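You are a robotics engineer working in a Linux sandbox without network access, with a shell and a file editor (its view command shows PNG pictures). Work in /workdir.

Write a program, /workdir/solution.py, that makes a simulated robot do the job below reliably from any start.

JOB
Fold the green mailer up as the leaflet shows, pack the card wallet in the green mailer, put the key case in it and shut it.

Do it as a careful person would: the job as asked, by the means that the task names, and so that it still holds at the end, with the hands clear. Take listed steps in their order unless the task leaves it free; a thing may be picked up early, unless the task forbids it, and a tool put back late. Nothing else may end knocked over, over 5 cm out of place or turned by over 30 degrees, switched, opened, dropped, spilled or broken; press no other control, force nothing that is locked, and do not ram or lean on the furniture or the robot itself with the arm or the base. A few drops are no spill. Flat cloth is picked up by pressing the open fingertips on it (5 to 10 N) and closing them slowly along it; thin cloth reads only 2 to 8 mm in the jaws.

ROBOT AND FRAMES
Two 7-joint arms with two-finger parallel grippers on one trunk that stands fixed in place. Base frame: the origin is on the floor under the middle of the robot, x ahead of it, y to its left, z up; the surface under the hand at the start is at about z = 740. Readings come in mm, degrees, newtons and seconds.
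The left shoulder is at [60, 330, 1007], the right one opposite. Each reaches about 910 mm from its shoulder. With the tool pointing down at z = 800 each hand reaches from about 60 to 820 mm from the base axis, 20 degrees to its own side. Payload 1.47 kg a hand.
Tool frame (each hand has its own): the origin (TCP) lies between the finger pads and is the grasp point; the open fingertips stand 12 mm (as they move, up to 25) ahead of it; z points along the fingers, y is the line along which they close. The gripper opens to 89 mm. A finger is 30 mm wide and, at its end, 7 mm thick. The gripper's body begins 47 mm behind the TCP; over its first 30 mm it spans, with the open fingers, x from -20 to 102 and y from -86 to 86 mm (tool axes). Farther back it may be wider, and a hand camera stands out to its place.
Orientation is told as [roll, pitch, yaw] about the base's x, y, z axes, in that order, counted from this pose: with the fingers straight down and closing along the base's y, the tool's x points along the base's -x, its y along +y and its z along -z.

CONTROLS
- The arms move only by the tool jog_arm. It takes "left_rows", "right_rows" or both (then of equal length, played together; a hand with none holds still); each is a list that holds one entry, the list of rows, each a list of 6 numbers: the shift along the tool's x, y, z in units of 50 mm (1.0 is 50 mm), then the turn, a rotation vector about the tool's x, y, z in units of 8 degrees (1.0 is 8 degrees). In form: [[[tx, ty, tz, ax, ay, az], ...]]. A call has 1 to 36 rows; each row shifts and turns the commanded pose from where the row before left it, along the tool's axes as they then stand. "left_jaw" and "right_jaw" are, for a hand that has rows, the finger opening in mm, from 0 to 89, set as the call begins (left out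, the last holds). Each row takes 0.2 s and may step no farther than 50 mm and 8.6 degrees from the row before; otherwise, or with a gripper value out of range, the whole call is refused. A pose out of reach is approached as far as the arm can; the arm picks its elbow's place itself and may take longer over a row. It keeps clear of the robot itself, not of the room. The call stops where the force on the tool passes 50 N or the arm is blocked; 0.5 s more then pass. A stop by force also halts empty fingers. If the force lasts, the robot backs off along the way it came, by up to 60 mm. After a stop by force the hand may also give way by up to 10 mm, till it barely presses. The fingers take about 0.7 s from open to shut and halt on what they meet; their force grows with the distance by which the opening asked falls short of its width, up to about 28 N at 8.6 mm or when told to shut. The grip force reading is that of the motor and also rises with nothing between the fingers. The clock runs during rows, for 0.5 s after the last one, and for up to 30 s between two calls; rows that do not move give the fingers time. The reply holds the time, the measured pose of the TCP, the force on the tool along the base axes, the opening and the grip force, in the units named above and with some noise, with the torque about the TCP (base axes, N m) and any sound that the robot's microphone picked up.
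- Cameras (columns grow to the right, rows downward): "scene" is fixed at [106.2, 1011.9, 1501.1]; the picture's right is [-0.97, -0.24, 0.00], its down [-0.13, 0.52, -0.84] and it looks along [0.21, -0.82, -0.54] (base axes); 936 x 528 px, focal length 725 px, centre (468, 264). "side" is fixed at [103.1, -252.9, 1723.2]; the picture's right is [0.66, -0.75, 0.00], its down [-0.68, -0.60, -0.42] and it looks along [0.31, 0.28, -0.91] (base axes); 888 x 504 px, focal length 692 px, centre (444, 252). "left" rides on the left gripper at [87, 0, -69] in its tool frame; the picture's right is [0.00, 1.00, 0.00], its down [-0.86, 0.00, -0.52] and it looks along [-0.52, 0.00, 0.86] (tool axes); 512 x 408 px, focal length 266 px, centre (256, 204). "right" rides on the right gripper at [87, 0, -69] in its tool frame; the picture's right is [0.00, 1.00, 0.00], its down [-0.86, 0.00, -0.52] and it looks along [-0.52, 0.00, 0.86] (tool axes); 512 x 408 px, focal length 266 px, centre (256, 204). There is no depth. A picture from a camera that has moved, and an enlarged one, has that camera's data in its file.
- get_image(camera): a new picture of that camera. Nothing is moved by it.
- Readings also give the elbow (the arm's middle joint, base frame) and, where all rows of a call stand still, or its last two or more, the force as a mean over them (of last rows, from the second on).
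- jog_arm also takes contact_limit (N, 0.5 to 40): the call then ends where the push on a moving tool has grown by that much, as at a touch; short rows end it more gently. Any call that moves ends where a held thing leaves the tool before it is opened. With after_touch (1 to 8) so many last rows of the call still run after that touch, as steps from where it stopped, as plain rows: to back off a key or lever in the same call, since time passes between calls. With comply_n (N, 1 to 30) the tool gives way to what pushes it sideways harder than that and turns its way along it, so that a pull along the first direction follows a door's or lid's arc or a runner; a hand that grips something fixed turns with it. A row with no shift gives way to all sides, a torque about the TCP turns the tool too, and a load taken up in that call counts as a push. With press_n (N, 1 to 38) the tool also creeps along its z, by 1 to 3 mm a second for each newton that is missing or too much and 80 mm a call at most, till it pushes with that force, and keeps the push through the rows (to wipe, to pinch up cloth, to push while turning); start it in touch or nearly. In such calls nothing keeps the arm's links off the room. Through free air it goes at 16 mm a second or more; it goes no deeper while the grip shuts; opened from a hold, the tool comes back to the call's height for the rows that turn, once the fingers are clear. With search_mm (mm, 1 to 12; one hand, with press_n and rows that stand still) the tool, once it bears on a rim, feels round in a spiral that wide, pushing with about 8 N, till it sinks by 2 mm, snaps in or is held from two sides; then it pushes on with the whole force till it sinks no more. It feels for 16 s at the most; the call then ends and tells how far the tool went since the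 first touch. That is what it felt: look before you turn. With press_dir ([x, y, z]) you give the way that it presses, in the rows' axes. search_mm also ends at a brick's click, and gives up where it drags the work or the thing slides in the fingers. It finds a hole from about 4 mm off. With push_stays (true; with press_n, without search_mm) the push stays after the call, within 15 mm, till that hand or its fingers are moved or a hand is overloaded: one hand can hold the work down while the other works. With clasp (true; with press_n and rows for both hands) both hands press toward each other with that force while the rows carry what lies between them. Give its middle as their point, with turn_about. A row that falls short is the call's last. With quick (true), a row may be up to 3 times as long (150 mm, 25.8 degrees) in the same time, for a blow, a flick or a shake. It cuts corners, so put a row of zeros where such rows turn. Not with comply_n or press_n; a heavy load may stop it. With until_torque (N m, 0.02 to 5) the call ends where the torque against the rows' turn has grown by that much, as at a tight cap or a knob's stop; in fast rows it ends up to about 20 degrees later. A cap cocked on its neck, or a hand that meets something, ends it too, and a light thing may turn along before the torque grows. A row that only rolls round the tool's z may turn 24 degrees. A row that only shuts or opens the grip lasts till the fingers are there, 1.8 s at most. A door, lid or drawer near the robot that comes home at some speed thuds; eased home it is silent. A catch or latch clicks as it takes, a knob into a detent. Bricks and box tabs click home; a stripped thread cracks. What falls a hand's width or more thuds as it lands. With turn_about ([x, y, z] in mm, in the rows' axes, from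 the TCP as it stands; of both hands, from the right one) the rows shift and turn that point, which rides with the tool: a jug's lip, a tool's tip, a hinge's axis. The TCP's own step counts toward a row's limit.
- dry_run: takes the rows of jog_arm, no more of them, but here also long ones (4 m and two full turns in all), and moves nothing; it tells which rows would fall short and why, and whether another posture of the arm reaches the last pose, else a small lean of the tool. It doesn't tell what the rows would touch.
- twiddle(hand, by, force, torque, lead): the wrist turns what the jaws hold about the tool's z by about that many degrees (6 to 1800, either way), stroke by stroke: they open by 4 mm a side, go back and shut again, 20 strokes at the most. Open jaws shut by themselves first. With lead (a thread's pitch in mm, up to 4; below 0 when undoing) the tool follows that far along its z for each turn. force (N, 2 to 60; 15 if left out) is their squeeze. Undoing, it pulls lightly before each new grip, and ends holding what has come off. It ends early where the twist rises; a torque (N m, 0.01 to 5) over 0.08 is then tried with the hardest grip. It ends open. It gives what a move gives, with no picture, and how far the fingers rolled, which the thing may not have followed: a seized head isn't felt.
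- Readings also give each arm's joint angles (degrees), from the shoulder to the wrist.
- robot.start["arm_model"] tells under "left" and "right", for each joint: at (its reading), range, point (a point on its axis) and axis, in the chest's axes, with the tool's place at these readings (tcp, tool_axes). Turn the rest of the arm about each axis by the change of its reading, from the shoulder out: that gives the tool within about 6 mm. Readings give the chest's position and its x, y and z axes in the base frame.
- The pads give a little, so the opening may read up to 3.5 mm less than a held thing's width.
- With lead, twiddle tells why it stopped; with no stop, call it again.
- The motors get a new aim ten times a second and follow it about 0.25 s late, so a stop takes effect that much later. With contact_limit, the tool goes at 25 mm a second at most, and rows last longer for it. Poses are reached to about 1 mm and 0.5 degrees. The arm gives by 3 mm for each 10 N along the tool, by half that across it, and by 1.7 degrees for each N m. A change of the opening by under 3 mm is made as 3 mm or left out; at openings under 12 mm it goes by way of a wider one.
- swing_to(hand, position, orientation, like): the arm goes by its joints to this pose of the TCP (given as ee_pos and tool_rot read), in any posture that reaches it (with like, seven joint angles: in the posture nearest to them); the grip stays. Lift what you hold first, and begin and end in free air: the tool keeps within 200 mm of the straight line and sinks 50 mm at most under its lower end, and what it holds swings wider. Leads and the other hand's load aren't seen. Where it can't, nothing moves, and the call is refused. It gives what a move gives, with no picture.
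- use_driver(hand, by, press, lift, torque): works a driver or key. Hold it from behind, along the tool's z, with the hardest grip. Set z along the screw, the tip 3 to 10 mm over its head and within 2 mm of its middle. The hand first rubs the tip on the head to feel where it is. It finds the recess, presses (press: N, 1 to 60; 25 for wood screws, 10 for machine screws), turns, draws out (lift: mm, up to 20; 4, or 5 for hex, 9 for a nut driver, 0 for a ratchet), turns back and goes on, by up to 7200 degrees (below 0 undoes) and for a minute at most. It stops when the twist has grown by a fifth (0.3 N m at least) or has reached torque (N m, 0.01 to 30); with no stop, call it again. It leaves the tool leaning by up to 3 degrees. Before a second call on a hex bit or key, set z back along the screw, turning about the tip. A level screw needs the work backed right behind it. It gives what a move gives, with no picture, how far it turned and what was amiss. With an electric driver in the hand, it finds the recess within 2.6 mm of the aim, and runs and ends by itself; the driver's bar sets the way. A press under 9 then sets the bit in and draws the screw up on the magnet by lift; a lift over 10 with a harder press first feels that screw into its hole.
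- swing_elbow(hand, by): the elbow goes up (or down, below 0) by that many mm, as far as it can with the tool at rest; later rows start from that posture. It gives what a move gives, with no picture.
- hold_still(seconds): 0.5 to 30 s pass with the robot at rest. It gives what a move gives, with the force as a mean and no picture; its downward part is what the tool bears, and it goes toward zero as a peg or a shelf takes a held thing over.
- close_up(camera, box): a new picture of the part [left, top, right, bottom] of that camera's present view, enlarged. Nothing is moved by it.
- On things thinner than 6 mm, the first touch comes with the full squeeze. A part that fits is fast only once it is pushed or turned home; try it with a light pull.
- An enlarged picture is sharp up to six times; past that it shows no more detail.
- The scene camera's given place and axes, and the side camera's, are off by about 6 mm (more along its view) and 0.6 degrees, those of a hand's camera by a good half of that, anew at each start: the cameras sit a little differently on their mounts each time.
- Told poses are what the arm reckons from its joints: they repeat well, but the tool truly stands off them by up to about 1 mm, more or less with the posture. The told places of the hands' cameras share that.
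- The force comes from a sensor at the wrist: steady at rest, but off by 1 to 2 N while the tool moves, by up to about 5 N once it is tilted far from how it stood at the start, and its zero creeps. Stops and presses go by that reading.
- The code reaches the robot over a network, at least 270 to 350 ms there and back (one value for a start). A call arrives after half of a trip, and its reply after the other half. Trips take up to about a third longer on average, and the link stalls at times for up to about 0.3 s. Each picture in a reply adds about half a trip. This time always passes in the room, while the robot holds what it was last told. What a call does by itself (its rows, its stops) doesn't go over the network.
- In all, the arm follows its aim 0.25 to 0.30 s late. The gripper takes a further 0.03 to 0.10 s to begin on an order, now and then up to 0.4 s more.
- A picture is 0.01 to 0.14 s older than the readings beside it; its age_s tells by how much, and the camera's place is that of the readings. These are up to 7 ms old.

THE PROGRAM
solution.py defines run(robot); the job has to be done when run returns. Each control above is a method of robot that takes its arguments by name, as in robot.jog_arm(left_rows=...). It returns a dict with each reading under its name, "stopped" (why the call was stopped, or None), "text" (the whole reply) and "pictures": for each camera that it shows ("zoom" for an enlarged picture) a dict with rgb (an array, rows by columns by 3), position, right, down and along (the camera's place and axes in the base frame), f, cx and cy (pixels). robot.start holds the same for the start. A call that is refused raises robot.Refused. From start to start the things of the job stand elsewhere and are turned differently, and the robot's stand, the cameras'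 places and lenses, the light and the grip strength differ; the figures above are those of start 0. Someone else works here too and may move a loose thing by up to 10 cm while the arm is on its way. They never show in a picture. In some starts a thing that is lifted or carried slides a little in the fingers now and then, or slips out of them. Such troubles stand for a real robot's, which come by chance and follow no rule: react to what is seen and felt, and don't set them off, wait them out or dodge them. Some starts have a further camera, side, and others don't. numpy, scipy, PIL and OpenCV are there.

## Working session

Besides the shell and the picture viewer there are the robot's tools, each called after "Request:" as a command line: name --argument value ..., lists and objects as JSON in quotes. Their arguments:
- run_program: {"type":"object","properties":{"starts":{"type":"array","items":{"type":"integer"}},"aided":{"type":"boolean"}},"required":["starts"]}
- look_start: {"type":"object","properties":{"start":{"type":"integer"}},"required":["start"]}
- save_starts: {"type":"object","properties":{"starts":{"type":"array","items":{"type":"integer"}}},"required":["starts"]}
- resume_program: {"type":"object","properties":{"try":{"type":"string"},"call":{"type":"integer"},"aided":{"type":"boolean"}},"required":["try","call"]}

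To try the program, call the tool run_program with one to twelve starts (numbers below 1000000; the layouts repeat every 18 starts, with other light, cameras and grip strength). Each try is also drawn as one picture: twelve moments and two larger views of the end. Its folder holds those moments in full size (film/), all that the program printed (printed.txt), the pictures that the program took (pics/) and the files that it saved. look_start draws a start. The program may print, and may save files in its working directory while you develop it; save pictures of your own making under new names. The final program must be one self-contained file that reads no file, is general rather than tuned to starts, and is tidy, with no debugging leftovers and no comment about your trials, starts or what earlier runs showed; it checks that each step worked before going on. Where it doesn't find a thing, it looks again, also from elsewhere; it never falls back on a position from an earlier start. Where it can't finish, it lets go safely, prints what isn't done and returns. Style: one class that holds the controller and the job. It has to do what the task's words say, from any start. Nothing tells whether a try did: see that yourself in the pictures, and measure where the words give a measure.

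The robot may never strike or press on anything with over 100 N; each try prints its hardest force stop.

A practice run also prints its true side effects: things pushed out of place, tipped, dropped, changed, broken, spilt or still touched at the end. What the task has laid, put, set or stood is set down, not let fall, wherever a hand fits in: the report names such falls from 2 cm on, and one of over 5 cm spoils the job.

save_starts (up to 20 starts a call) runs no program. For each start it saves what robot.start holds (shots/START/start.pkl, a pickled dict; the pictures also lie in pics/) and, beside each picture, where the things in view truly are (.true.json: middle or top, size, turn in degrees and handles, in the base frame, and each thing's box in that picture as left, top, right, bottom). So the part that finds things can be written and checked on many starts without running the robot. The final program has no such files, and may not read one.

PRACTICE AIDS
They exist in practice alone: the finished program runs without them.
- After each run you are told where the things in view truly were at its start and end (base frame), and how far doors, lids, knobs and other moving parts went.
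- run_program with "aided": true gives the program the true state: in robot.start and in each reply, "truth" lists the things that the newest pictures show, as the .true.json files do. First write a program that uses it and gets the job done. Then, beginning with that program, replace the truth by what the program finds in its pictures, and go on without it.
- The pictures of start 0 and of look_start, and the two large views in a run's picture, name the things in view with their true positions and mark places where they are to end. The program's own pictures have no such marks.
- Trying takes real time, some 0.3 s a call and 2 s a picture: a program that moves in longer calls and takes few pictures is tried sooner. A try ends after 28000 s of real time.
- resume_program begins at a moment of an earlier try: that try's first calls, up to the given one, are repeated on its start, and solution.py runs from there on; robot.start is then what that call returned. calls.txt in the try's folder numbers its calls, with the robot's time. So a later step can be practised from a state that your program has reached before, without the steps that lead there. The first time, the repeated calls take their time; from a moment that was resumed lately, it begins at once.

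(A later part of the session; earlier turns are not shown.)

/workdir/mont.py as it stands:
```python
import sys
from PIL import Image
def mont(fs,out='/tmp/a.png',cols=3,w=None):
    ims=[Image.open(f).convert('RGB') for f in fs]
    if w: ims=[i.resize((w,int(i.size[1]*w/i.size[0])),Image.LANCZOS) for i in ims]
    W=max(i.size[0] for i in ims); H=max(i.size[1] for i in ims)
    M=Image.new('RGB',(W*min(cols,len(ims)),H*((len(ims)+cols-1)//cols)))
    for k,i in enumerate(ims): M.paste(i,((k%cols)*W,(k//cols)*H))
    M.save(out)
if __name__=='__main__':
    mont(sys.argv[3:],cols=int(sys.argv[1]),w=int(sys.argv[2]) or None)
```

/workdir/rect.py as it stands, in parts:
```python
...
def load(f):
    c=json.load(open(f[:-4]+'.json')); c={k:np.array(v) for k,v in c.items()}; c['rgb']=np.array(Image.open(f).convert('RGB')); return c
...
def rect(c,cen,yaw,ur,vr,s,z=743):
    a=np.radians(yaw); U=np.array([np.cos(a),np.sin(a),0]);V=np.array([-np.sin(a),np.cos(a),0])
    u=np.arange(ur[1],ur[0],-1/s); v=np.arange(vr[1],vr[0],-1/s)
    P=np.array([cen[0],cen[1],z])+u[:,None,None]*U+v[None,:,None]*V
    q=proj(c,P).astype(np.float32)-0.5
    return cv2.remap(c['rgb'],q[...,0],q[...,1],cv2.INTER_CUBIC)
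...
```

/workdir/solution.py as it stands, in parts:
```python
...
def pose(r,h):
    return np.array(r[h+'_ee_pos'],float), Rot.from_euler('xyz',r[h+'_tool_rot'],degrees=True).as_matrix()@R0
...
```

View /tmp/a.png

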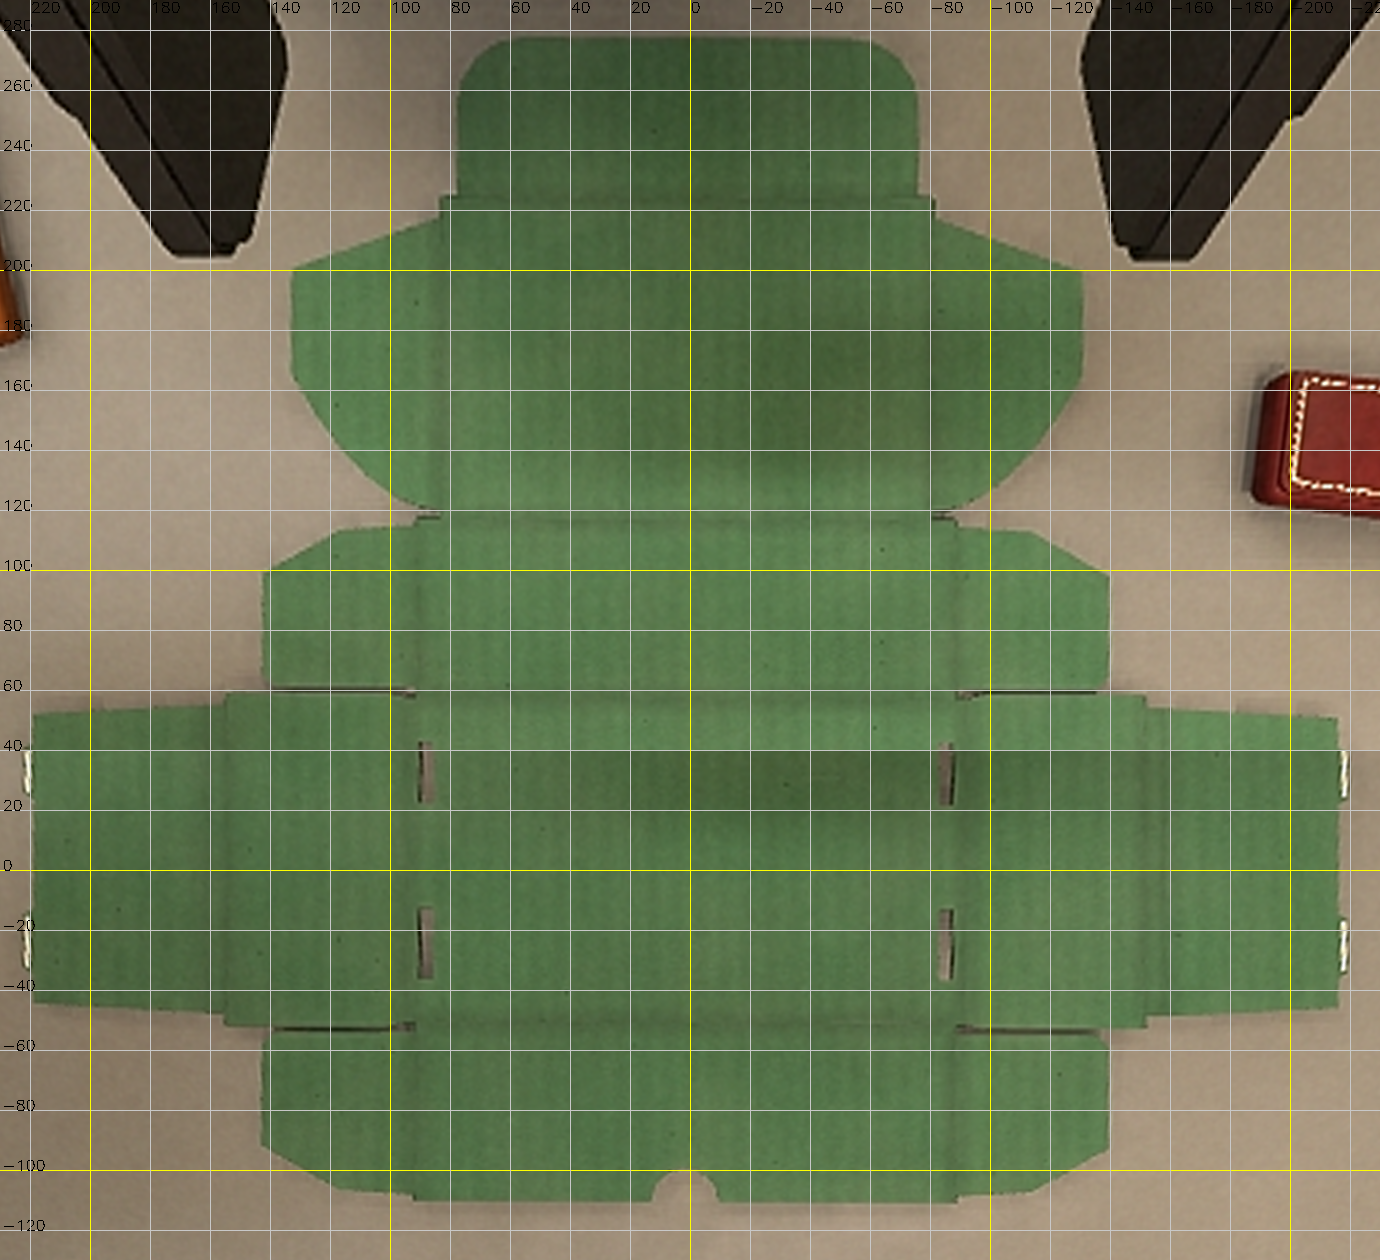

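```bash
cd /workdir; pip list 2>/dev/null | head -40; python3 --version; cat > kin.py <<'EOF'
import pickle,numpy as np
from scipy.spatial.transform import Rotation as Rot
R0=np.diag([-1.,1,-1])
def E(r,p,y): return Rot.from_euler('xyz',[r,p,y],degrees=True).as_matrix()@R0
def rod(a,t):
    K=np.array([[0,-a[2],a[1]],[a[2],0,-a[0]],[-a[1],a[0],0]]); return np.eye(3)+np.sin(t)*K+(1-np.cos(t))*K@K
class Arm:
    def __init__(s,st,h):
        m=st['arm_model'][h]; s.at=np.array(m['at']); s.rng=np.array(m['range']); c=np.array(st['chest position'])
        s.pt=np.array(m['point'])+c; s.ax=np.array(m['axis']); s.ax/=np.linalg.norm(s.ax,axis=1)[:,None]; s.tcp=np.array(m['tcp'])+c; s.R=np.array(m['tool_axes']).T
    def fk(s,q):
        R=np.eye(3);t=np.zeros(3);P=[];A=[]
        for i in range(7):
            P.append(R@s.pt[i]+t);A.append(R@s.ax[i])
            r=rod(s.ax[i],np.radians(q[i]-s.at[i])); t=R@(s.pt[i]-r@s.pt[i])+t; R=R@r
        return R@s.tcp+t,R@s.R,np.array(P),np.array(A)
    def ik(s,p,R,q,it=60,ref=None):
        q=np.array(q,float)
        for k in range(it):
            x,X,P,A=s.fk(q)
            e=np.r_[(p-x)/200,Rot.from_matrix(R@X.T).as_rotvec()]
            if np.abs(e).max()<1e-3 and (ref is None or k>it//2): break
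            J=np.vstack([np.cross(A,x-P).T/200,A.T])
            Ji=J.T@np.linalg.inv(J@J.T+1e-4*np.eye(6))
            dq=Ji@e
            if ref is not None and k<it//2: dq+=(np.eye(7)-Ji@J)@np.radians(ref-q)*0.3
            dq=np.degrees(dq); dq*=min(1,20/np.abs(dq).max())
            q=np.clip(q+dq,s.rng[:,0],s.rng[:,1])
        return q,np.abs(e).max()
if __name__=='__main__':
    st=pickle.load(open('shots/13/start.pkl','rb'))
    np.set_printoptions(precision=0,suppress=True,linewidth=150)
    for h in ['left','right']:
        a=Arm(st,h); x,X,P,A=a.fk(np.zeros(7)); print(h,x,'\n',X.round(2).tolist(),'\n',P.round(0).tolist(),'\n',A.round(2).tolist())
    for s in range(18):
        t=pickle.load(open(f'shots/{s}/start.pkl','rb')); print(s,t['left_joint angles'],t['right_joint angles'])
EOF
python3 kin.py
```

```text
Python 3.13.15
left [ -41.  330. 1889.] 
 [[-1.0, -0.0, -0.0], [0.0, -1.0, 0.0], [-0.0, 0.0, 1.0]] 
 [[60.0, 330.0, 1007.0], [60.0, 330.0, 1007.0], [60.0, 330.0, 1300.0], [113.0, 330.0, 1300.0], [35.0, 330.0, 1642.0], [35.0, 330.0, 1642.0], [-41.0, 330.0, 1739.0]] 
 [[0.0, 0.0, -1.0], [0.0, 1.0, 0.0], [0.0, -0.0, -1.0], [0.0, 1.0, -0.0], [0.0, 0.0, -1.0], [0.0, 1.0, -0.0], [0.0, -0.0, -1.0]]
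right [ -41. -330. 1889.] 
 [[-1.0, -0.0, 0.0], [0.0, -1.0, -0.0], [0.0, -0.0, 1.0]] 
 [[60.0, -330.0, 1007.0], [60.0, -330.0, 1007.0], [60.0, -330.0, 1300.0], [113.0, -330.0, 1300.0], [35.0, -330.0, 1643.0], [35.0, -330.0, 1643.0], [-41.0, -330.0, 1740.0]] 
 [[0.0, 0.0, 1.0], [0.0, 1.0, 0.0], [-0.0, 0.0, 1.0], [0.0, 1.0, 0.0], [0.0, -0.0, 1.0], [0.0, 1.0, 0.0], [0.0, -0.0, 1.0]]
0 [44.7, -10.4, -16.4, 115.6, -3.0, 74.5, -150.6] [65.7, -22.9, -53.5, 115.8, -18.5, 78.9, -161.9]
1 [48.4, -9.4, -19.5, 117.1, -3.3, 71.8, -149.9] [73.8, -44.1, -40.8, 123.8, -27.1, 92.1, -139.0]
2 [44.4, -23.8, -10.2, 121.6, -4.1, 82.0, -144.2] [65.9, -14.6, -35.8, 116.8, -8.8, 75.3, -146.9]
3 [52.8, -8.5, -22.7, 110.9, -3.4, 76.9, -148.9] [80.4, -31.2, -45.8, 117.2, -21.9, 86.0, -139.4]
4 [75.3, -41.7, -44.0, 127.5, -27.6, 85.7, -138.2] [27.6, -1.7, 4.1, 115.6, 0.1, 66.0, -148.4]
5 [-57.3, -25.3, 45.6, 118.6, 18.1, 80.2, 162.2] [26.3, -3.0, 5.2, 108.0, 0.3, 75.1, -148.6]
6 [53.2, -17.6, -26.0, 117.2, -7.8, 78.8, -150.2] [121.9, -43.8, -87.2, 102.4, -44.2, 82.9, -137.5]
7 [38.2, -20.3, -15.5, 122.0, -5.4, 77.7, -155.3] [76.1, -19.3, -57.6, 122.4, -17.3, 69.2, -153.6]
8 [50.4, -14.5, -23.9, 124.3, -6.2, 69.0, -150.7] [90.6, -36.5, -66.0, 126.2, -34.5, 73.7, -139.5]
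9 [-29.2, 25.1, 48.3, 91.2, -19.5, 72.3, -157.6] [82.4, -24.7, -50.7, 123.7, -19.8, 73.6, -139.8]
10 [80.3, -29.0, -59.7, 128.4, -26.6, 69.4, -146.0] [83.4, -16.8, -50.6, 117.7, -13.5, 73.7, -142.1]
11 [72.1, -26.2, -43.1, 125.9, -18.3, 74.8, -143.0] [17.6, 0.2, 6.5, 115.3, 0.0, 64.5, -156.0]
12 [39.0, -11.7, -12.0, 117.0, -2.5, 74.5, -152.0] [66.6, -16.9, -38.2, 124.1, -11.1, 69.6, -146.5]
13 [105.1, -44.9, -80.8, 102.4, -44.2, 87.6, -149.6] [-56.5, 39.5, 86.2, 101.7, -40.3, 78.7, -141.8]
14 [96.6, -24.8, -72.0, 118.9, -25.1, 70.9, -145.1] [-73.9, 25.3, 97.0, 112.0, -26.3, 73.1, -148.0]
15 [39.6, -11.5, -13.3, 123.9, -2.8, 67.4, -152.4] [69.6, -17.1, -56.9, 115.2, -14.8, 74.8, -162.2]
16 [39.1, -17.1, -15.0, 123.3, -4.5, 73.1, -154.0] [106.1, -29.2, -72.6, 120.5, -29.4, 71.5, -134.0]
17 [73.1, -22.1, -42.9, 121.5, -15.3, 75.5, -143.7] [102.8, -21.3, -69.3, 114.8, -20.7, 74.1, -139.3]
```

```bash
cd /workdir
cat > lib.py <<'EOF'
import numpy as np, json
from scipy.spatial.transform import Rotation as Rot
np.set_printoptions(precision=1,suppress=True,linewidth=200)
R0=np.diag([-1.,1,-1])
def E(r,p,y): return Rot.from_euler('xyz',[r,p,y],degrees=True).as_matrix()@R0
def Rx(a): return Rot.from_euler('x',a,degrees=True).as_matrix()
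def Ry(a): return Rot.from_euler('y',a,degrees=True).as_matrix()
def Rz(a): return Rot.from_euler('z',a,degrees=True).as_matrix()
def V(*a): return np.array(a,float)
SHORT={'front wall':'F','back wall':'B','lid':'L','tuck flap':'T','left front ear':'lfe','right front ear':'rfe','left back ear':'lbe','right back ear':'rbe','left lid wing':'lw','right lid wing':'rw','left outer wall':'lo','left wall top':'lt','left inner wall':'li','right outer wall':'ro','right wall top':'rt','right inner wall':'ri'}
class C:
    def __init__(s,robot):
        s.r=robot; s.last=robot.start; s.f=open('log.txt','w'); s.n=0
        s.cmd={h:s.meas(h) for h in('left','right')}
        s.tr={}; s.truth(robot.start); s.frame()
    def log(s,*a): print(*a,file=s.f,flush=True)
    def truth(s,r):
        s.ang={}
        for t in r.get('truth') or []:
            s.tr[t['name']]=t
            n=t['name'][13:]
            if n in SHORT: s.ang[SHORT[n]]=t['now']
    def frame(s):
        m=s.tr['green mailer']; s.o=V(m['centre'][0],m['centre'][1],740); s.yaw=m['yaw']+90; s.M=Rz(s.yaw)
    def meas(s,h): return np.array(s.last[h+'_ee_pos'],float),E(*s.last[h+'_tool_rot'])
    def W(s,p,R,off=(0,0,0)):
        R=s.M@R; return s.o+s.M@np.array(p,float)-R@np.array(off,float),R
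    def loc(s,h,off=(0,0,0)):
        p,R=s.meas(h); return s.M.T@(p+R@np.array(off,float)-s.o)
    def force(s,h): return s.M.T@np.array(s.last.get(h+'_mean force',s.last[h+'_wrist_force']))
    def seg(s,a,b,step=30,turn=7.5,n=None):
        rv=Rot.from_matrix(a[1].T@b[1]).as_rotvec()
        n=n or max(1,int(np.ceil(max(np.linalg.norm(b[0]-a[0])/step,np.degrees(np.linalg.norm(rv))/turn))))
        return [(a[0]+(b[0]-a[0])*k/n,a[1]@Rot.from_rotvec(rv*k/n).as_matrix()) for k in range(1,n+1)]
    def path(s,h,wps,step=30,turn=7.5):
        out=[];a=s.cmd[h]
        for b in wps: out+=s.seg(a,b,step,turn); a=b
        return out
    def rows(s,a,ps):
        out=[]
        for b in ps:
            out.append([float(x) for x in np.r_[a[1].T@(b[0]-a[0])/50,Rot.from_matrix(a[1].T@b[1]).as_rotvec(degrees=True)/8]]); a=b
        return [out]
    def note(s,r,tag,hs=('left','right')):
        s.last=r; s.truth(r); s.n+=1
        m=s.tr['green mailer']
        t=f"{s.n} {tag} t={r['t']:.0f}"
        for h in hs: t+=f" | {h[0]} {s.loc(h)} F{s.force(h)} w{r[h+'_width']:.0f}"
        if r['stopped']: t+=' STOP '+str(r['stopped'])[:150]
        extra=[l for l in r['text'].split('\n') if not l.startswith(('t:','left_','right_','chest','left joints','right joints'))]
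        if extra: t+=' TXT '+' '.join(extra)[:300]
        t+=' || '+' '.join(f'{k}{v:.0f}' for k,v in s.ang.items() if abs(v)>0.6)+f" box{s.M.T@(V(*m['centre'])-s.o)}{m['yaw']+90-s.yaw:.0f}"
        s.log(t)
    def play(s,tag,left=None,right=None,jaw={},still=0,**kw):
        P={h:list(p) for h,p in(('left',left),('right',right)) if p is not None}
        n=max(len(p) for p in P.values())+still
        for h,p in P.items(): p+= [p[-1] if p else s.cmd[h]]*(n-len(p))
        for i in range(0,n,36):
            a={h+'_rows':s.rows(s.cmd[h],p[i:i+36]) for h,p in P.items()}
            a.update({h+'_jaw':float(w) for h,w in jaw.items()})
            r=s.r.jog_arm(**a,**kw)
            for h,p in P.items(): s.cmd[h]=p[i:i+36][-1]
            s.note(r,tag,list(P))
            for h in P:
                if r['stopped'] or 'press_n' in kw or 'comply_n' in kw or np.linalg.norm(s.meas(h)[0]-s.cmd[h][0])>12:
                    if not r['stopped'] and not kw: s.log('   SHORT',h,s.meas(h)[0]-s.cmd[h][0],r[h+'_joint angles'])
                    s.cmd[h]=s.meas(h)
            if r['stopped']: break
        return r
    def go(s,tag,h,*wps,step=30,turn=7.5,jaw=None,**kw):
        return s.play(tag,**{h:s.path(h,wps,step,turn)},jaw={} if jaw is None else {h:jaw},**kw)
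    def swing(s,h,pose,like=None):
        e=Rot.from_matrix(pose[1]@R0).as_euler('xyz',degrees=True)
        kw={} if like is None else {'like':[float(x) for x in like]}
        r=s.r.swing_to(hand=h,position=[float(x) for x in pose[0]],orientation=[float(x) for x in e],**kw)
        s.note(r,'swing',[h]); s.cmd[h]=s.meas(h); s.log('   q',r[h+'_joint angles'])
    def hold(s,t=1,tag='hold'): s.note(s.r.hold_still(seconds=t),tag)
    def snap(s,cam='side',at=(0,0,20),rad=170):
        c=s.r.start['pictures'].get(cam) if cam in('side','scene') else None
        if cam in('side','scene'):
            c=s.cams[cam] if hasattr(s,'cams') else c
            d=s.o+s.M@np.array(at,float)-c['position']; z=d@c['along']
            x=c['cx']+c['f']*(d@c['right'])/z; y=c['cy']+c['f']*(d@c['down'])/z; w=rad*c['f']/z
            H,Wd=2*c['cy'],2*c['cx']
            r=s.r.close_up(camera=cam,box=[int(max(0,x-w)),int(max(0,y-w*.56)),int(min(Wd,x+w)),int(min(H,y+w*.56))])
        else: r=s.r.get_image(camera=cam)
        s.n+=1; s.truth(r); s.log(s.n,'snap',cam,' '.join(f'{k}{v:.0f}' for k,v in s.ang.items())); return r
EOF
cat > e1.py <<'EOF'
def run(robot):
    c=C(robot)
    L,R='left','right'
    c.play('up',left=c.path(L,[c.W((0,150,200),E(0,0,0))]),right=c.path(R,[c.W((-150,-150,200),E(0,0,0))]),jaw={L:0,R:0})
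    c.go('turn',R,c.W((-150,-60,120),E(0,0,-90)))
    c.log(c.last['right_joint angles'])
    # touch table
    c.go('down',R,c.W((-135,-40,35),E(0,0,-90)))
    c.go('touch',R,c.W((-135,-40,15),E(0,0,-90)),step=1,contact_limit=3)
    c.hold()
    c.go('lift',R,c.W((-135,-40,30),E(0,0,-90)))
    for z in (26,25,24,23,22,21): c.go(f'z{z}',R,c.W((-135,-40,z),E(0,0,-90)),still=3)
    c.go('zero',R,c.cmd[R],still=3)
    c.go('lift',R,c.W((-135,-40,35),E(0,0,-90)))
    c.go('over',R,c.W((-90,-40,35),E(0,0,-90)))
    for z in (29,28,27,26,25,24): c.go(f'card z{z}',R,c.W((-90,-40,z),E(0,0,-90)),still=3)
    c.go('lift',R,c.W((-90,-40,35),E(0,0,-90)))
    c.go('lift',R,c.W((-135,-40,35),E(0,0,-90)))
    c.snap('scene',(-130,-40,20),70); c.snap('side',(-130,-40,20),70)
    c.go('look',L,c.W((-100,120,90),E(0,-15,-30)),jaw=89)
    c.snap('left')
    c.go('look',L,c.W((-170,110,60),E(-40,0,0)),jaw=89)
    c.snap('left')
    c.go('hold',L,c.W((0,120,120),E(-30,0,0)),c.W((0,40,10),E(-30,0,0),(0,0,25)),jaw=0)
    c.go('press',L,c.W((0,40,0),E(-30,0,0),(0,0,25)),step=1,contact_limit=10)
    c.hold()
    c.go('low',R,c.W((-125,-40,25.5),E(0,0,-90)))
    c.go('edge',R,c.W((-110,-40,25.5),E(0,0,-90)),step=0.7,contact_limit=3)
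    c.hold()
    p=c.loc(R)
    rad=-54-p[0]-7
    c.log('rad',rad)
    for a0 in range(0,40,8):
        c.play(f'arc{a0+8}',right=[c.W((-54-7-(rad-0.5)*np.cos(np.radians(a)),-40,25.5+(rad-.5)*np.sin(np.radians(a))),E(0,0,-90)) for a in range(a0+2,a0+9,2)],still=3)
    c.snap('scene',(-80,0,20),120); c.snap('side',(-80,0,20),120)
EOF
cat lib.py e1.py > solution.py
```

```text
(no output)
```

Request:
run_program --starts '[13]' --aided true

```text
start 13: the program ran to its end; ended at 73 s after 42 calls; force stops 0; side effects: mailer is still touched; picture: runs/004_start13/film.png
truly, at the start (base frame, mm): green mailer middle [447.0, 29.0, 741.0], turned -90.0 degrees; card wallet middle [654.0, 285.0, 748.0], turned 105.0 degrees; green mailer inside top [451.0, 29.0, 743.0], turned -90.0 degrees; key case middle [582.0, -198.0, 748.0], turned -7.0 degrees; thread reel middle [610.0, 415.0, 764.0], turned -90.0 degrees; green mailer right inner wall middle [449.0, -155.0, 741.0], turned to 0.0 degrees (shut 90.0, open 0.0); leather jaw cover middle [515.0, 425.0, 751.0], turned -102.0 degrees; green mailer right back ear middle [530.0, -81.0, 741.0], turned to 0.0 degrees (shut 90.0, open 0.0); green mailer right wall top middle [449.0, -123.0, 741.0], turned to 0.0 degrees (shut 90.0, open 0.0); green mailer right lid wing middle [613.0, -70.0, 741.0], turned to 0.0 degrees (shut 90.0, open 0.0); thread reel middle [610.0, 490.0, 764.0], turned -90.0 degrees; green mailer right outer wall middle [448.0, -91.0, 741.0], turned to -0.0 degrees (shut 90.0, open 0.0); leather jaw cover middle [515.0, 490.0, 751.0], turned -82.0 degrees; pin knob middle [430.0, 428.0, 749.0], turned 90.0 degrees; green mailer left inner wall middle [446.0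, 213.0, 741.0], turned to 0.0 degrees (shut 90.0, open 0.0); pin knob middle [430.0, 490.0, 749.0], turned 90.0 degrees
truly, at the end (base frame, mm): green mailer middle [448.0, 29.0, 741.0], turned -90.0 degrees; card wallet middle [654.0, 285.0, 748.0], turned 105.0 degrees; green mailer inside top [452.0, 29.0, 743.0], turned -90.0 degrees; key case middle [582.0, -198.0, 748.0], turned -7.0 degrees; green mailer left outer wall middle [447.0, 149.0, 742.0], turned to 0.0 degrees (shut 90.0, open 0.0); green mailer front wall middle [365.0, 28.0, 741.0], turned to 0.0 degrees (shut 90.0, open 0.0); green mailer right front ear middle [367.0, -83.0, 742.0], turned to 0.0 degrees (shut 90.0, open 0.0); green mailer back wall middle [531.0, 30.0, 741.0], turned to -0.0 degrees (shut 90.0, open 0.0); green mailer left wall top middle [447.0, 181.0, 742.0], turned to -0.0 degrees (shut 90.0, open 0.0); green mailer left front ear middle [365.0, 140.0, 742.0], turned to 0.0 degrees (shut 90.0, open 0.0); green mailer left back ear middle [529.0, 141.0, 742.0], turned to 0.0 degrees (shut 90.0, open 0.0); green mailer left inner wall middle [446.0, 213.0, 742.0], turned to -0.0 degrees (shut 90.0, open 0.0); green mailer right outer wall middle [449.0, -91.0, 741.0], turned to -0.0 degrees (shut 90.0, open 0.0); green mailer right wall top middle [449.0, -123.0, 741.0], turned to -0.0 degrees (shut 90.0, open 0.0); green mailer left lid wing middle [612.0, 131.0, 741.0], turned to 0.0 degrees (shut 90.0, open 0.0); green mailer lid middle [612.0, 30.0, 741.0], turned to 0.0 degrees (shut 90.0, open 0.0)
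truly, parts that move: green mailer right inner wall turns from 90 (shut) to 0 (open) degrees: 0 at the start, 0 to 0 on the way, -0 at the end; green mailer right back ear turns from 90 (shut) to 0 (open) degrees: 0 at the start, 0 to 0 on the way, 0 at the end; green mailer right wall top turns from 90 (shut) to 0 (open) degrees: 0 at the start, 0 to 0 on the way, -0 at the end; green mailer right lid wing turns from 90 (shut) to 0 (open) degrees: 0 at the start, 0 to 0 on the way, 0 at the end; green mailer right outer wall turns from 90 (shut) to 0 (open) degrees: -0 at the start, -0 to -0 on the way, -0 at the end; green mailer left inner wall turns from 90 (shut) to 0 (open) degrees: 0 at the start, 0 to 0 on the way, -0 at the end; green mailer left wall top turns from 90 (shut) to 0 (open) degrees: 0 at the start, 0 to 0 on the way, -0 at the end; green mailer left outer wall turns from 90 (shut) to 0 (open) degrees: -0 at the start, -0 to -0 on the way, 0 at the end
```

```bash
cd /workdir; ls runs/004_start13; cat runs/004_start13/log.txt; python3 mont.py 3 600 $(ls runs/004_start13/pics/*.png | grep -v 000_)
```

```text
calls.txt
film
film.png
log.txt
pics
printed.txt
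solution.py
1 up t=3 | l [  0.  150.  200.1] F[ 0.  -0.1  0. ] w0 | r [-150.4 -149.5  199.7] F[ 0.2 -0.1  0.1] w0 ||  box[0. 0. 1.]0
2 turn t=6 | r [-149.6  -60.3  118.9] F[ 0.1 -0.1  0.2] w0 ||  box[0. 0. 1.]0
[-82.8, 9.9, 134.3, 143.9, -10.5, 43.7, -30.3]
3 down t=8 | r [-135.   -40.1   34. ] F[ 0.3 -0.3  0.2] w0 ||  box[0. 0. 1.]0
4 touch t=11 | r [-134.8  -40.2   24.4] F[ 0.5 -0.2  0.1] w0 STOP stopped in row 12 (right hand): the force on the tool changed by as much as was asked; the commanded pose now lies on the row's line, as far along as  TXT stopped in row 12 (right hand): the force on the tool changed by as much as was asked; the commanded pose now lies on the row's line, as far along as the tool got ||  box[0. 0. 1.]0
5 hold t=13 | l [  0.  150.1 200.1] F[-0.  -0.1  0.1] w0 | r [-134.7  -40.1   24.4] F[ 0.4 -0.3  0.2] w0 ||  box[0. 0. 1.]0
6 lift t=14 | r [-135.4  -39.9   30.1] F[ 0.2 -0.2  0.1] w0 ||  box[0. 0. 1.]0
7 z26 t=16 | r [-135.   -40.3   25.7] F[ 0.3 -0.1  0. ] w0 ||  box[0. 0. 1.]0
8 z25 t=17 | r [-135.2  -40.3   24.5] F[ 0.3 -0.1  0.1] w0 ||  box[0. 0. 1.]0
9 z24 t=19 | r [-135.2  -40.2   24.1] F[-0.2 -0.6  2.2] w0 ||  box[0. 0. 1.]0
10 z23 t=20 | r [-135.3  -40.2   24.1] F[ 1.  -1.5  3.3] w0 ||  box[0. 0. 1.]0
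11 z22 t=22 | r [-135.2  -40.2   24.1] F[-1.1 -1.8  6.2] w0 ||  box[0. 0. 1.]0
12 z21 t=24 | r [-135.2  -40.2   24.1] F[-1.9 -2.8  9.2] w0 ||  box[0. 0. 1.]0
13 zero t=25 | r [-135.2  -40.2   24.1] F[-1.9 -2.8  9.2] w0 ||  box[0. 0. 1.]0
14 lift t=26 | r [-135.3  -40.1   34.7] F[ 0.1 -0.1 -0.1] w0 ||  box[0. 0. 1.]0
15 over t=28 | r [-90.4 -39.9  34.6] F[ 0.1 -0.3  0.1] w0 ||  box[0. 0. 1.]0
16 card z29 t=29 | r [-90.4 -40.2  28.7] F[ 0.1 -0.   0.2] w0 ||  box[0. 0. 1.]0
17 card z28 t=31 | r [-90.6 -40.1  28.1] F[ 0.2 -0.1  0.1] w0 ||  box[0. 0. 1.]0
18 card z27 t=33 | r [-90.5 -40.3  27.2] F[-0.1 -0.3  0.9] w0 ||  box[0. 0. 2.]0
19 card z26 t=34 | r [-90.4 -40.2  27.1] F[-0.5 -0.8  2.7] w0 ||  box[1. 0. 2.]0
20 card z25 t=36 | r [-90.4 -40.2  27.1] F[-1.4 -1.6  5.4] w0 ||  box[1. 0. 2.]0
21 card z24 t=38 | r [-90.4 -40.2  27. ] F[-2.2 -2.5  8.1] w0 ||  box[1. 0. 2.]0
22 lift t=38 | r [-90.4 -40.5  34.2] F[ 0.1 -0.1 -0.1] w0 ||  box[1. 0. 2.]0
23 lift t=40 | r [-135.2  -40.4   34.5] F[0.1 0.3 0.1] w0 ||  box[1. 0. 2.]0
24 snap scene F-0 rfe0 ro0 lfe0 rt-0 lt-0 lo-0 li-0 ri-0 lbe-0 B-0 rbe0
25 snap side F-0 rfe0 ro0 lfe0 rt-0 lt-0 lo-0 li-0 ri-0 lbe-0 B-0 rbe0
26 look t=43 | l [-100.7  120.3   90. ] F[0.8 0.8 0.5] w89 ||  box[1. 0. 2.]0
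27 snap left F-0 lfe0 rfe0 lo-0 lt-0 li-0 ro0 rt-0 ri-0 lbe-0 B-0 rbe0
28 look t=46 | l [-170.7  110.3   59.9] F[ 0.3  1.4 -0.8] w89 ||  box[1. 0. 2.]0
29 snap left F-0 rfe0 lfe0 ro0 lo-0 rt-0 lt-0 li-0 ri-0 B-0 rbe0 lbe-0
30 hold t=49 | l [ 0.4 52.6 31.1] F[-0.1  0.9 -0.4] w0 ||  box[1. 0. 2.]0
31 press t=52 | l [ 0.1 52.4 25.3] F[-2.1  3.5  8. ] w0 ||  box[1. 0. 1.]0
32 hold t=54 | l [ 0.1 52.4 25.3] F[-2.2  3.6  7.9] w0 | r [-135.4  -39.9   34.7] F[ 0.1 -0.1 -0.1] w0 ||  box[1. 0. 1.]0
33 low t=55 | r [-125.8  -39.5   24.8] F[-0.2 -0.2  0.3] w0 ||  box[1. 0. 1.]0
34 edge t=59 | r [-115.9  -39.5   26.9] F[0.8 0.1 1.3] w0 STOP stopped in row 16 (right hand): the force on the tool changed by as much as was asked; the commanded pose now lies on the row's line, as far along as  TXT stopped in row 16 (right hand): the force on the tool changed by as much as was asked; the commanded pose now lies on the row's line, as far along as the tool got ||  box[1. 0. 1.]0
35 hold t=60 | l [ 0.1 52.2 26.1] F[-0.   0.8  1.8] w0 | r [-116.3  -39.7   26.1] F[-0.2 -0.5  2.5] w0 ||  box[1. 0. 1.]0
rad 55.30000000000001
36 arc8 t=63 | r [-115.8  -40.4   31.5] F[ 0.1 -0.3 -0. ] w0 ||  box[1. 0. 1.]0
37 arc16 t=65 | r [-114.3  -40.3   39.2] F[ 0.1  0.  -0.1] w0 ||  box[1. 0. 1.]0
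38 arc24 t=67 | r [-111.7  -40.4   46.3] F[ 0.1 -0.2 -0.1] w0 ||  box[1. 0. 1.]0
39 arc32 t=70 | r [-107.9  -40.4   52.7] F[ 0.1 -0.1  0.1] w0 ||  box[1. 0. 1.]0
40 arc40 t=72 | r [-103.2  -40.6   59.1] F[ 0.  -0.2 -0. ] w0 ||  box[1. 0. 1.]0
41 snap scene lo0 F0 rfe0 B-0 lt-0 lfe0 lbe0 li-0 ro-0 rt-0 lw0 L0
42 snap side lo0 F0 rfe0 B-0 lt-0 lfe0 lbe0 li-0 ro-0 rt-0 lw0 L0
```

View /tmp/a.png

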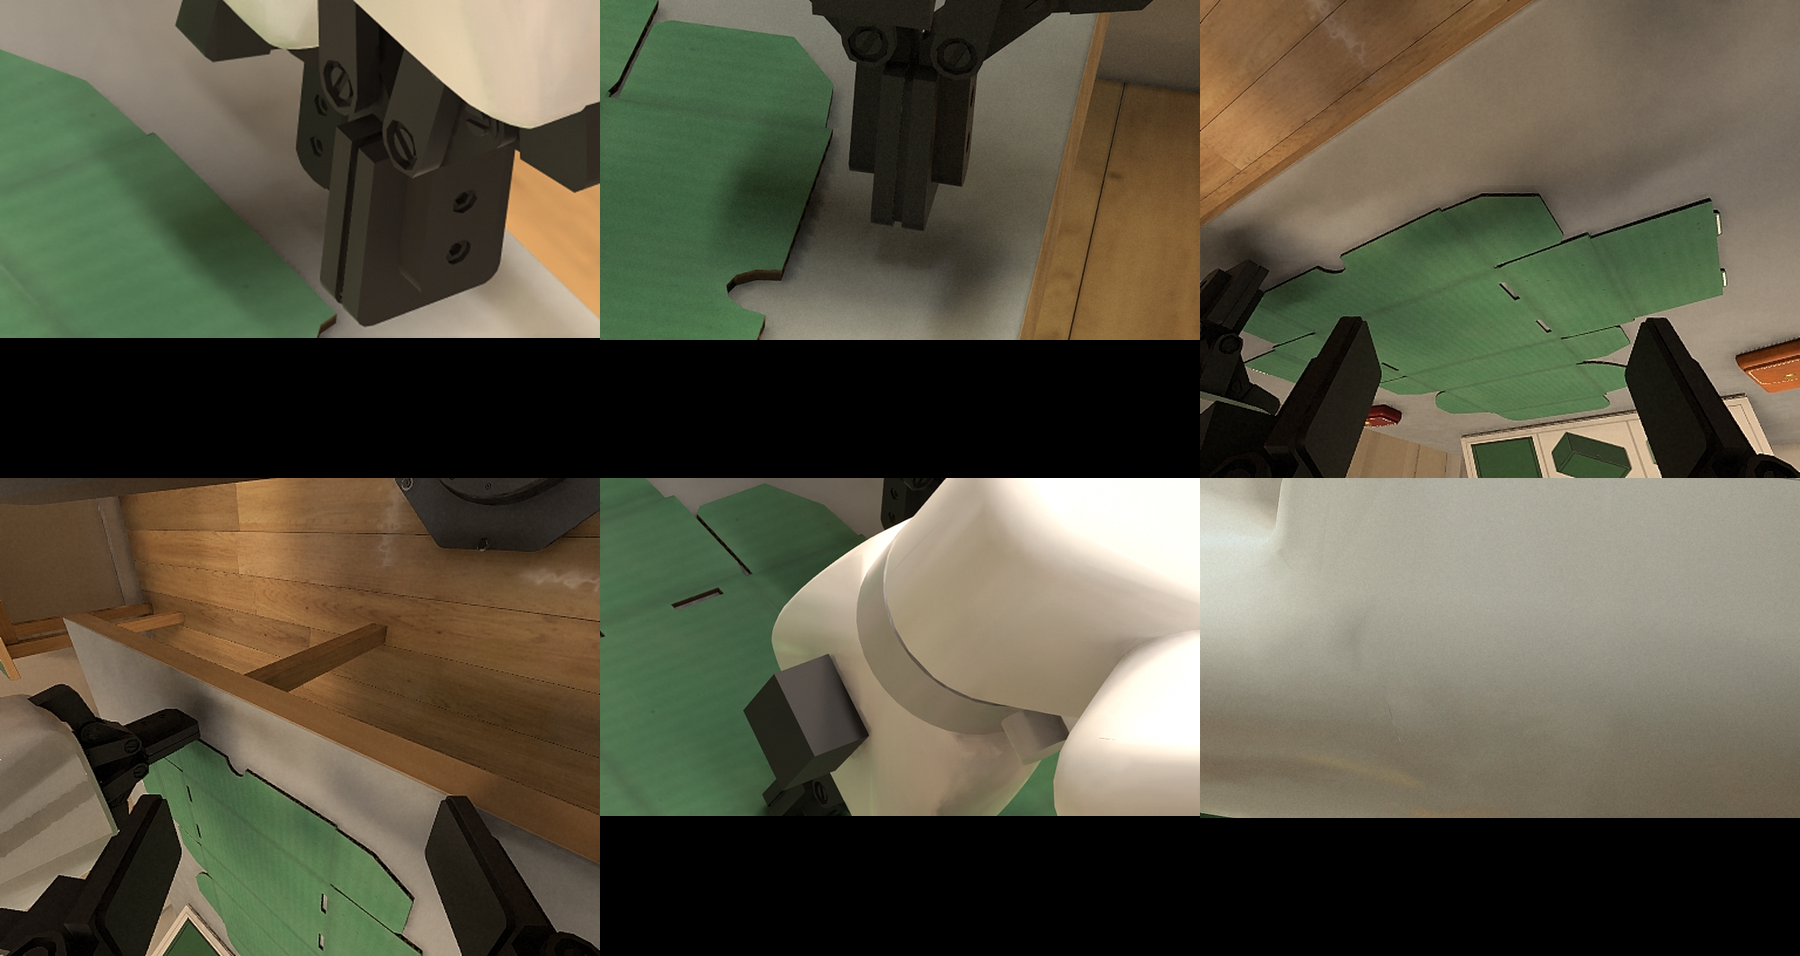

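```bash
cd /workdir
python3 - <<'EOF'
s=open('/workdir/lib.py').read()
s=s.replace("if extra: t+=' TXT '+' '.join(extra)[:300]","extra=[l for l in extra if not l.startswith('stopped in')]\n        if extra: t+=' TXT '+' '.join(extra)[:300]").replace("str(r['stopped'])[:150]","str(r['stopped'])[:75]")
s=s.replace("""+f" box{s.M.T@(V(*m['centre'])-s.o)}{m['yaw']+90-s.yaw:.0f}\"""","""
        d=s.M.T@(V(*m['centre'])-s.o)-V(0,0,1.5); dy=m['yaw']+90-s.yaw
        if np.abs(d).max()>1.6 or abs(dy)>1.1: t+=f" box{d}{dy:.0f}\"""")
open('/workdir/lib.py','w').write(s)
EOF
cat > e1.py <<'EOF'
def run(robot):
    c=C(robot)
    L,R='left','right'
    c.play('up',left=c.path(L,[c.W((0,190,150),E(0,0,0))]),right=c.path(R,[c.W((-120,-220,150),E(0,0,0))]),jaw={L:0,R:0})
    T=(0,0,24)
    out=[]
    for ro,pi in [(0,0),(4,0),(10,0),(20,0),(30,0),(45,0),(60,0),(0,-5),(0,-15),(0,-30),(0,-45),(0,-60)]:
        Q=E(ro,pi,0)
        z=7*np.sin(np.radians(abs(ro)))+15*np.sin(np.radians(abs(pi)))
        c.go('a',R,c.W((-120,-220,z+12),Q,T))
        c.go('b',R,c.W((-120,-220,z-8),Q,T),step=1.5,contact_limit=4)
        p=c.cmd[R]; c.go('c',R,(p[0]-V(0,0,1.2),p[1]),still=2)
        out.append((ro,pi,c.last['right_tool_rot'],round(c.loc(R,T)[2],2),c.force(R)))
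        c.go('d',R,c.W((-120,-220,z+15),Q,T))
    for w in (20,40,60,75,89):
        Q=E(0,0,0)
        c.go('a',R,c.W((-120,-220,36),Q),jaw=w,still=4)
        c.go('b',R,c.W((-120,-220,5),Q),step=1.5,contact_limit=4)
        p=c.cmd[R]; c.go('c',R,(p[0]-V(0,0,1.2),p[1]),still=2)
        out.append((w,c.last['right_width'],c.last['right_tool_rot'],round(c.loc(R)[2],2),c.force(R)))
        c.go('d',R,c.W((-120,-220,36),Q))
    c.log('=====')
    for o in out: c.log(o)
    c.go('hold',L,c.W((0,150,10),E(0,0,0),T))
    c.go('press',L,c.W((0,150,3),E(0,0,0),T),still=6,press_n=10,push_stays=True)
    P=(0,-44.4,12)
    Q=Ry(-6)@E(0,0,-90)
    c.go('turn',R,c.W((-118,-50,40),Q,P))
    c.go('low',R,c.W((-118,-50,6),Q,P),c.W((-118,-50,-3),Q,P),step=2,contact_limit=3)
    c.log(c.loc(R,P)); z=c.loc(R,P)[2]+0.3
    c.go('low',R,c.W((-116,-50,z),Q,P),still=2)
    for u in (-114,-112,-111,-110,-109):
        c.go('edge',R,c.W((u,-50,z),Q,P),still=2); c.log(c.loc(R,P))
        if c.force(R)[0]<-3: break
    rad=-54-u
    for a0 in range(0,40,8):
        c.play(f'arc{a0+8}',right=[c.W((-54-rad*np.cos(np.radians(a)),-50,z+rad*np.sin(np.radians(a))),Q,P) for a in range(a0+2,a0+9,2)],still=3)
    c.hold()
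    c.snap('scene',(-80,0,20),120)
EOF
cat lib.py e1.py > solution.py
```

```text
(no output)
```

Request:
run_program --starts '[13]' --aided true

```text
start 13: the program ran to its end; ended at 159 s after 86 calls; force stops 0; side effects: mailer left side is still touched; mailer left roll is still touched; picture: runs/005_start13/film.png
truly, at the start (base frame, mm): green mailer middle [447.0, 29.0, 741.0], turned -90.0 degrees; card wallet middle [654.0, 285.0, 748.0], turned 105.0 degrees; green mailer inside top [451.0, 29.0, 743.0], turned -90.0 degrees; key case middle [582.0, -198.0, 748.0], turned -7.0 degrees; thread reel middle [610.0, 415.0, 764.0], turned -90.0 degrees; green mailer right inner wall middle [449.0, -155.0, 741.0], turned to 0.0 degrees (shut 90.0, open 0.0); leather jaw cover middle [515.0, 425.0, 751.0], turned -102.0 degrees; green mailer right back ear middle [530.0, -81.0, 741.0], turned to 0.0 degrees (shut 90.0, open 0.0); green mailer right wall top middle [449.0, -123.0, 741.0], turned to 0.0 degrees (shut 90.0, open 0.0); green mailer right lid wing middle [613.0, -70.0, 741.0], turned to 0.0 degrees (shut 90.0, open 0.0); thread reel middle [610.0, 490.0, 764.0], turned -90.0 degrees; green mailer right outer wall middle [448.0, -91.0, 741.0], turned to -0.0 degrees (shut 90.0, open 0.0); leather jaw cover middle [515.0, 490.0, 751.0], turned -82.0 degrees; pin knob middle [430.0, 428.0, 749.0], turned 90.0 degrees; green mailer left inner wall middle [446.0, 213.0, 741.0], turned to 0.0 degrees (shut 90.0, open 0.0); pin knob middle [430.0, 490.0, 749.0], turned 90.0 degrees
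truly, at the end (base frame, mm): green mailer middle [449.0, 29.0, 742.0], turned -89.0 degrees; card wallet middle [654.0, 285.0, 748.0], turned 105.0 degrees; green mailer inside top [453.0, 29.0, 743.0], turned -89.0 degrees; key case middle [582.0, -198.0, 748.0], turned -7.0 degrees; green mailer left wall top middle [447.0, 181.0, 741.0], turned to 0.2 degrees (shut 90.0, open 0.0); green mailer left outer wall middle [447.0, 149.0, 741.0], turned to -0.0 degrees (shut 90.0, open 0.0); green mailer left inner wall middle [446.0, 213.0, 742.0], turned to -0.0 degrees (shut 90.0, open 0.0); green mailer front wall middle [366.0, 28.0, 742.0], turned to 0.7 degrees (shut 90.0, open 0.0); green mailer right front ear middle [368.0, -83.0, 742.0], turned to 0.0 degrees (shut 90.0, open 0.0); green mailer left back ear middle [529.0, 141.0, 742.0], turned to 0.1 degrees (shut 90.0, open 0.0); green mailer left front ear middle [366.0, 139.0, 742.0], turned to -0.0 degrees (shut 90.0, open 0.0); green mailer right outer wall middle [450.0, -91.0, 742.0], turned to 0.0 degrees (shut 90.0, open 0.0); green mailer right wall top middle [450.0, -123.0, 742.0], turned to -0.0 degrees (shut 90.0, open 0.0); green mailer right inner wall middle [451.0, -155.0, 742.0], turned to -0.0 degrees (shut 90.0, open 0.0); green mailer back wall middle [532.0, 30.0, 742.0], turned to -0.0 degrees (shut 90.0, open 0.0); green mailer right back ear middle [531.0, -81.0, 742.0], turned to 0.0 degrees (shut 90.0, open 0.0)
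truly, parts that move: green mailer right inner wall turns from 90 (shut) to 0 (open) degrees: 0 at the start, 0 to 0 on the way, -0 at the end; green mailer right back ear turns from 90 (shut) to 0 (open) degrees: 0 at the start, 0 to 0 on the way, 0 at the end; green mailer right wall top turns from 90 (shut) to 0 (open) degrees: 0 at the start, 0 to 0 on the way, -0 at the end; green mailer right lid wing turns from 90 (shut) to 0 (open) degrees: 0 at the start, 0 to 0 on the way, 0 at the end; green mailer right outer wall turns from 90 (shut) to 0 (open) degrees: -0 at the start, -0 to -0 on the way, 0 at the end; green mailer left inner wall turns from 90 (shut) to 0 (open) degrees: 0 at the start, 0 to 0 on the way, -0 at the end; green mailer left wall top turns from 90 (shut) to 0 (open) degrees: 0 at the start, 0 to 0.2 on the way, 0.2 at the end; green mailer left outer wall turns from 90 (shut) to 0 (open) degrees: -0 at the start, -0 to -0 on the way, -0 at the end
```

```bash
cd /workdir; sed -n '/=====/,$p' $(ls -d runs/* | tail -1)/log.txt
```

```text
=====
(0, 0, [0.0, 0.0, 0.0], np.float64(0.4), array([-1. , -1.3,  3.9]))
(4, 0, [4.0, 0.0, 0.1], np.float64(0.46), array([-0.9, -1.1,  4.1]))
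(10, 0, [9.9, 0.0, 0.0], np.float64(1.06), array([-0.8, -1. ,  3.8]))
(20, 0, [20.3, 0.0, -0.1], np.float64(1.69), array([-0.4, -0.6,  4.4]))
(30, 0, [29.9, 0.0, 0.0], np.float64(2.59), array([-0.4, -0.2,  4.4]))
(45, 0, [44.9, 0.1, 0.1], np.float64(3.7), array([-1.3, -0.7,  4.8]))
(60, 0, [59.7, 0.0, 0.1], np.float64(12.69), array([-1.1,  0.6,  4.4]))
(0, -5, [0.0, -4.9, 0.1], np.float64(1.49), array([-0.3, -0.9,  3.5]))
(0, -15, [-0.1, -15.1, 0.1], np.float64(4.13), array([-0.7, -0.8,  3.7]))
(0, -30, [0.2, -30.1, -0.2], np.float64(7.54), array([-1.5, -0.8,  5.1]))
(0, -45, [-0.1, -45.0, 0.1], np.float64(10.63), array([-2.8,  0.9,  4.6]))
(0, -60, [0.4, -60.1, -0.5], np.float64(13.04), array([-1. ,  0.7,  4.4]))
(20, 20.1, [0.2, -58.5, -0.3], np.float64(26.7), array([-0.7,  1. ,  0.1]))
(40, 40.5, [0.0, 0.0, 0.0], np.float64(24.1), array([-1.2, -0.9,  4.7]))
(60, 60.4, [0.0, 0.0, 0.0], np.float64(21.0), array([-1.4, -0.6,  4.5]))
(75, 75.7, [-0.1, 0.0, 0.1], np.float64(16.9), array([-1.6, -0.7,  4.8]))
(89, 89.2, [-0.1, 0.0, 0.1], np.float64(12.0), array([-3.8, -2.5, 10.7]))
70 hold t=126 | l [ -0.9 150.1  32.9] F[-0.1 -0.7  0.3] w0 TXT stops so far: 4 || 
71 press t=128 | l [  0.3 149.8  27.1] F[-2.5  1.6 12.1] w0 TXT stops so far: 4 || 
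72 turn t=132 | r [-74.8 -49.3  56.6] F[ 0.1 -0.1 -0.1] w89 TXT stops so far: 4 || 
73 low t=137 | r [-74.6 -49.3  17.2] F[ 0.2 -0.2 -0.1] w89 STOP stopped in row 22 (right hand): the force on the tool changed by as much as TXT stops so far: 4 || 
[-117.5  -49.2    0.6]
74 low t=138 | r [-73.1 -50.3  17.6] F[ 0.1 -0.3  0. ] w89 TXT stops so far: 4 || 
75 edge t=140 | r [-71.1 -50.3  17.5] F[ 0.  -0.3 -0.1] w89 TXT stops so far: 4 || 
[-114.   -50.2    0.9]
76 edge t=141 | r [-69.  -50.3  17.7] F[-0.1 -0.1 -0.2] w89 TXT stops so far: 4 || 
[-111.9  -50.2    1.1]
77 edge t=143 | r [-68.5 -51.   17.7] F[-0.1 -0.2 -0.3] w89 TXT stops so far: 4 || 
[-111.4  -50.9    1.1]
78 edge t=144 | r [-67.2 -50.5  17.6] F[-1.   0.2 -0.2] w89 TXT stops so far: 4 || 
[-110.1  -50.4    1. ]
79 edge t=145 | r [-66.5 -50.5  17.6] F[-2.1 -1.1  0.2] w89 TXT stops so far: 4 || 
[-109.4  -50.5    1.1]
80 arc8 t=148 | r [-66.  -50.8  25.2] F[-0.2 -0.3 -0.2] w89 TXT stops so far: 4 || F1 box[2.  0.  0.5]1
81 arc16 t=150 | r [-64.3 -50.5  32.3] F[-0.2 -0.2 -0.1] w89 TXT stops so far: 4 || F1 box[2.  0.  0.5]1
82 arc24 t=152 | r [-61.7 -49.9  39.5] F[-0.2 -0.1 -0.1] w89 TXT stops so far: 4 || F1 box[2.  0.  0.5]1
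83 arc32 t=154 | r [-58.1 -50.2  46.3] F[ 0.  -0.2 -0.3] w89 TXT stops so far: 4 || F1 box[2.  0.  0.5]1
84 arc40 t=157 | r [-53.1 -50.6  52.5] F[-0.1 -0.2 -0.2] w89 TXT stops so far: 4 || F1 box[2.  0.  0.5]1
85 hold t=158 | l [  0.5 149.6  27.1] F[-1.3  0.6 10. ] w0 | r [-53.1 -50.6  52.6] F[-0.1 -0.3 -0.2] w89 TXT stops so far: 4 || F1 box[2.  0.  0.5]1
86 snap scene lt0 lo-0 li-0 F1 rfe0 lbe0 lfe-0 ro0 rt-0 ri-0 B-0 rbe0
```

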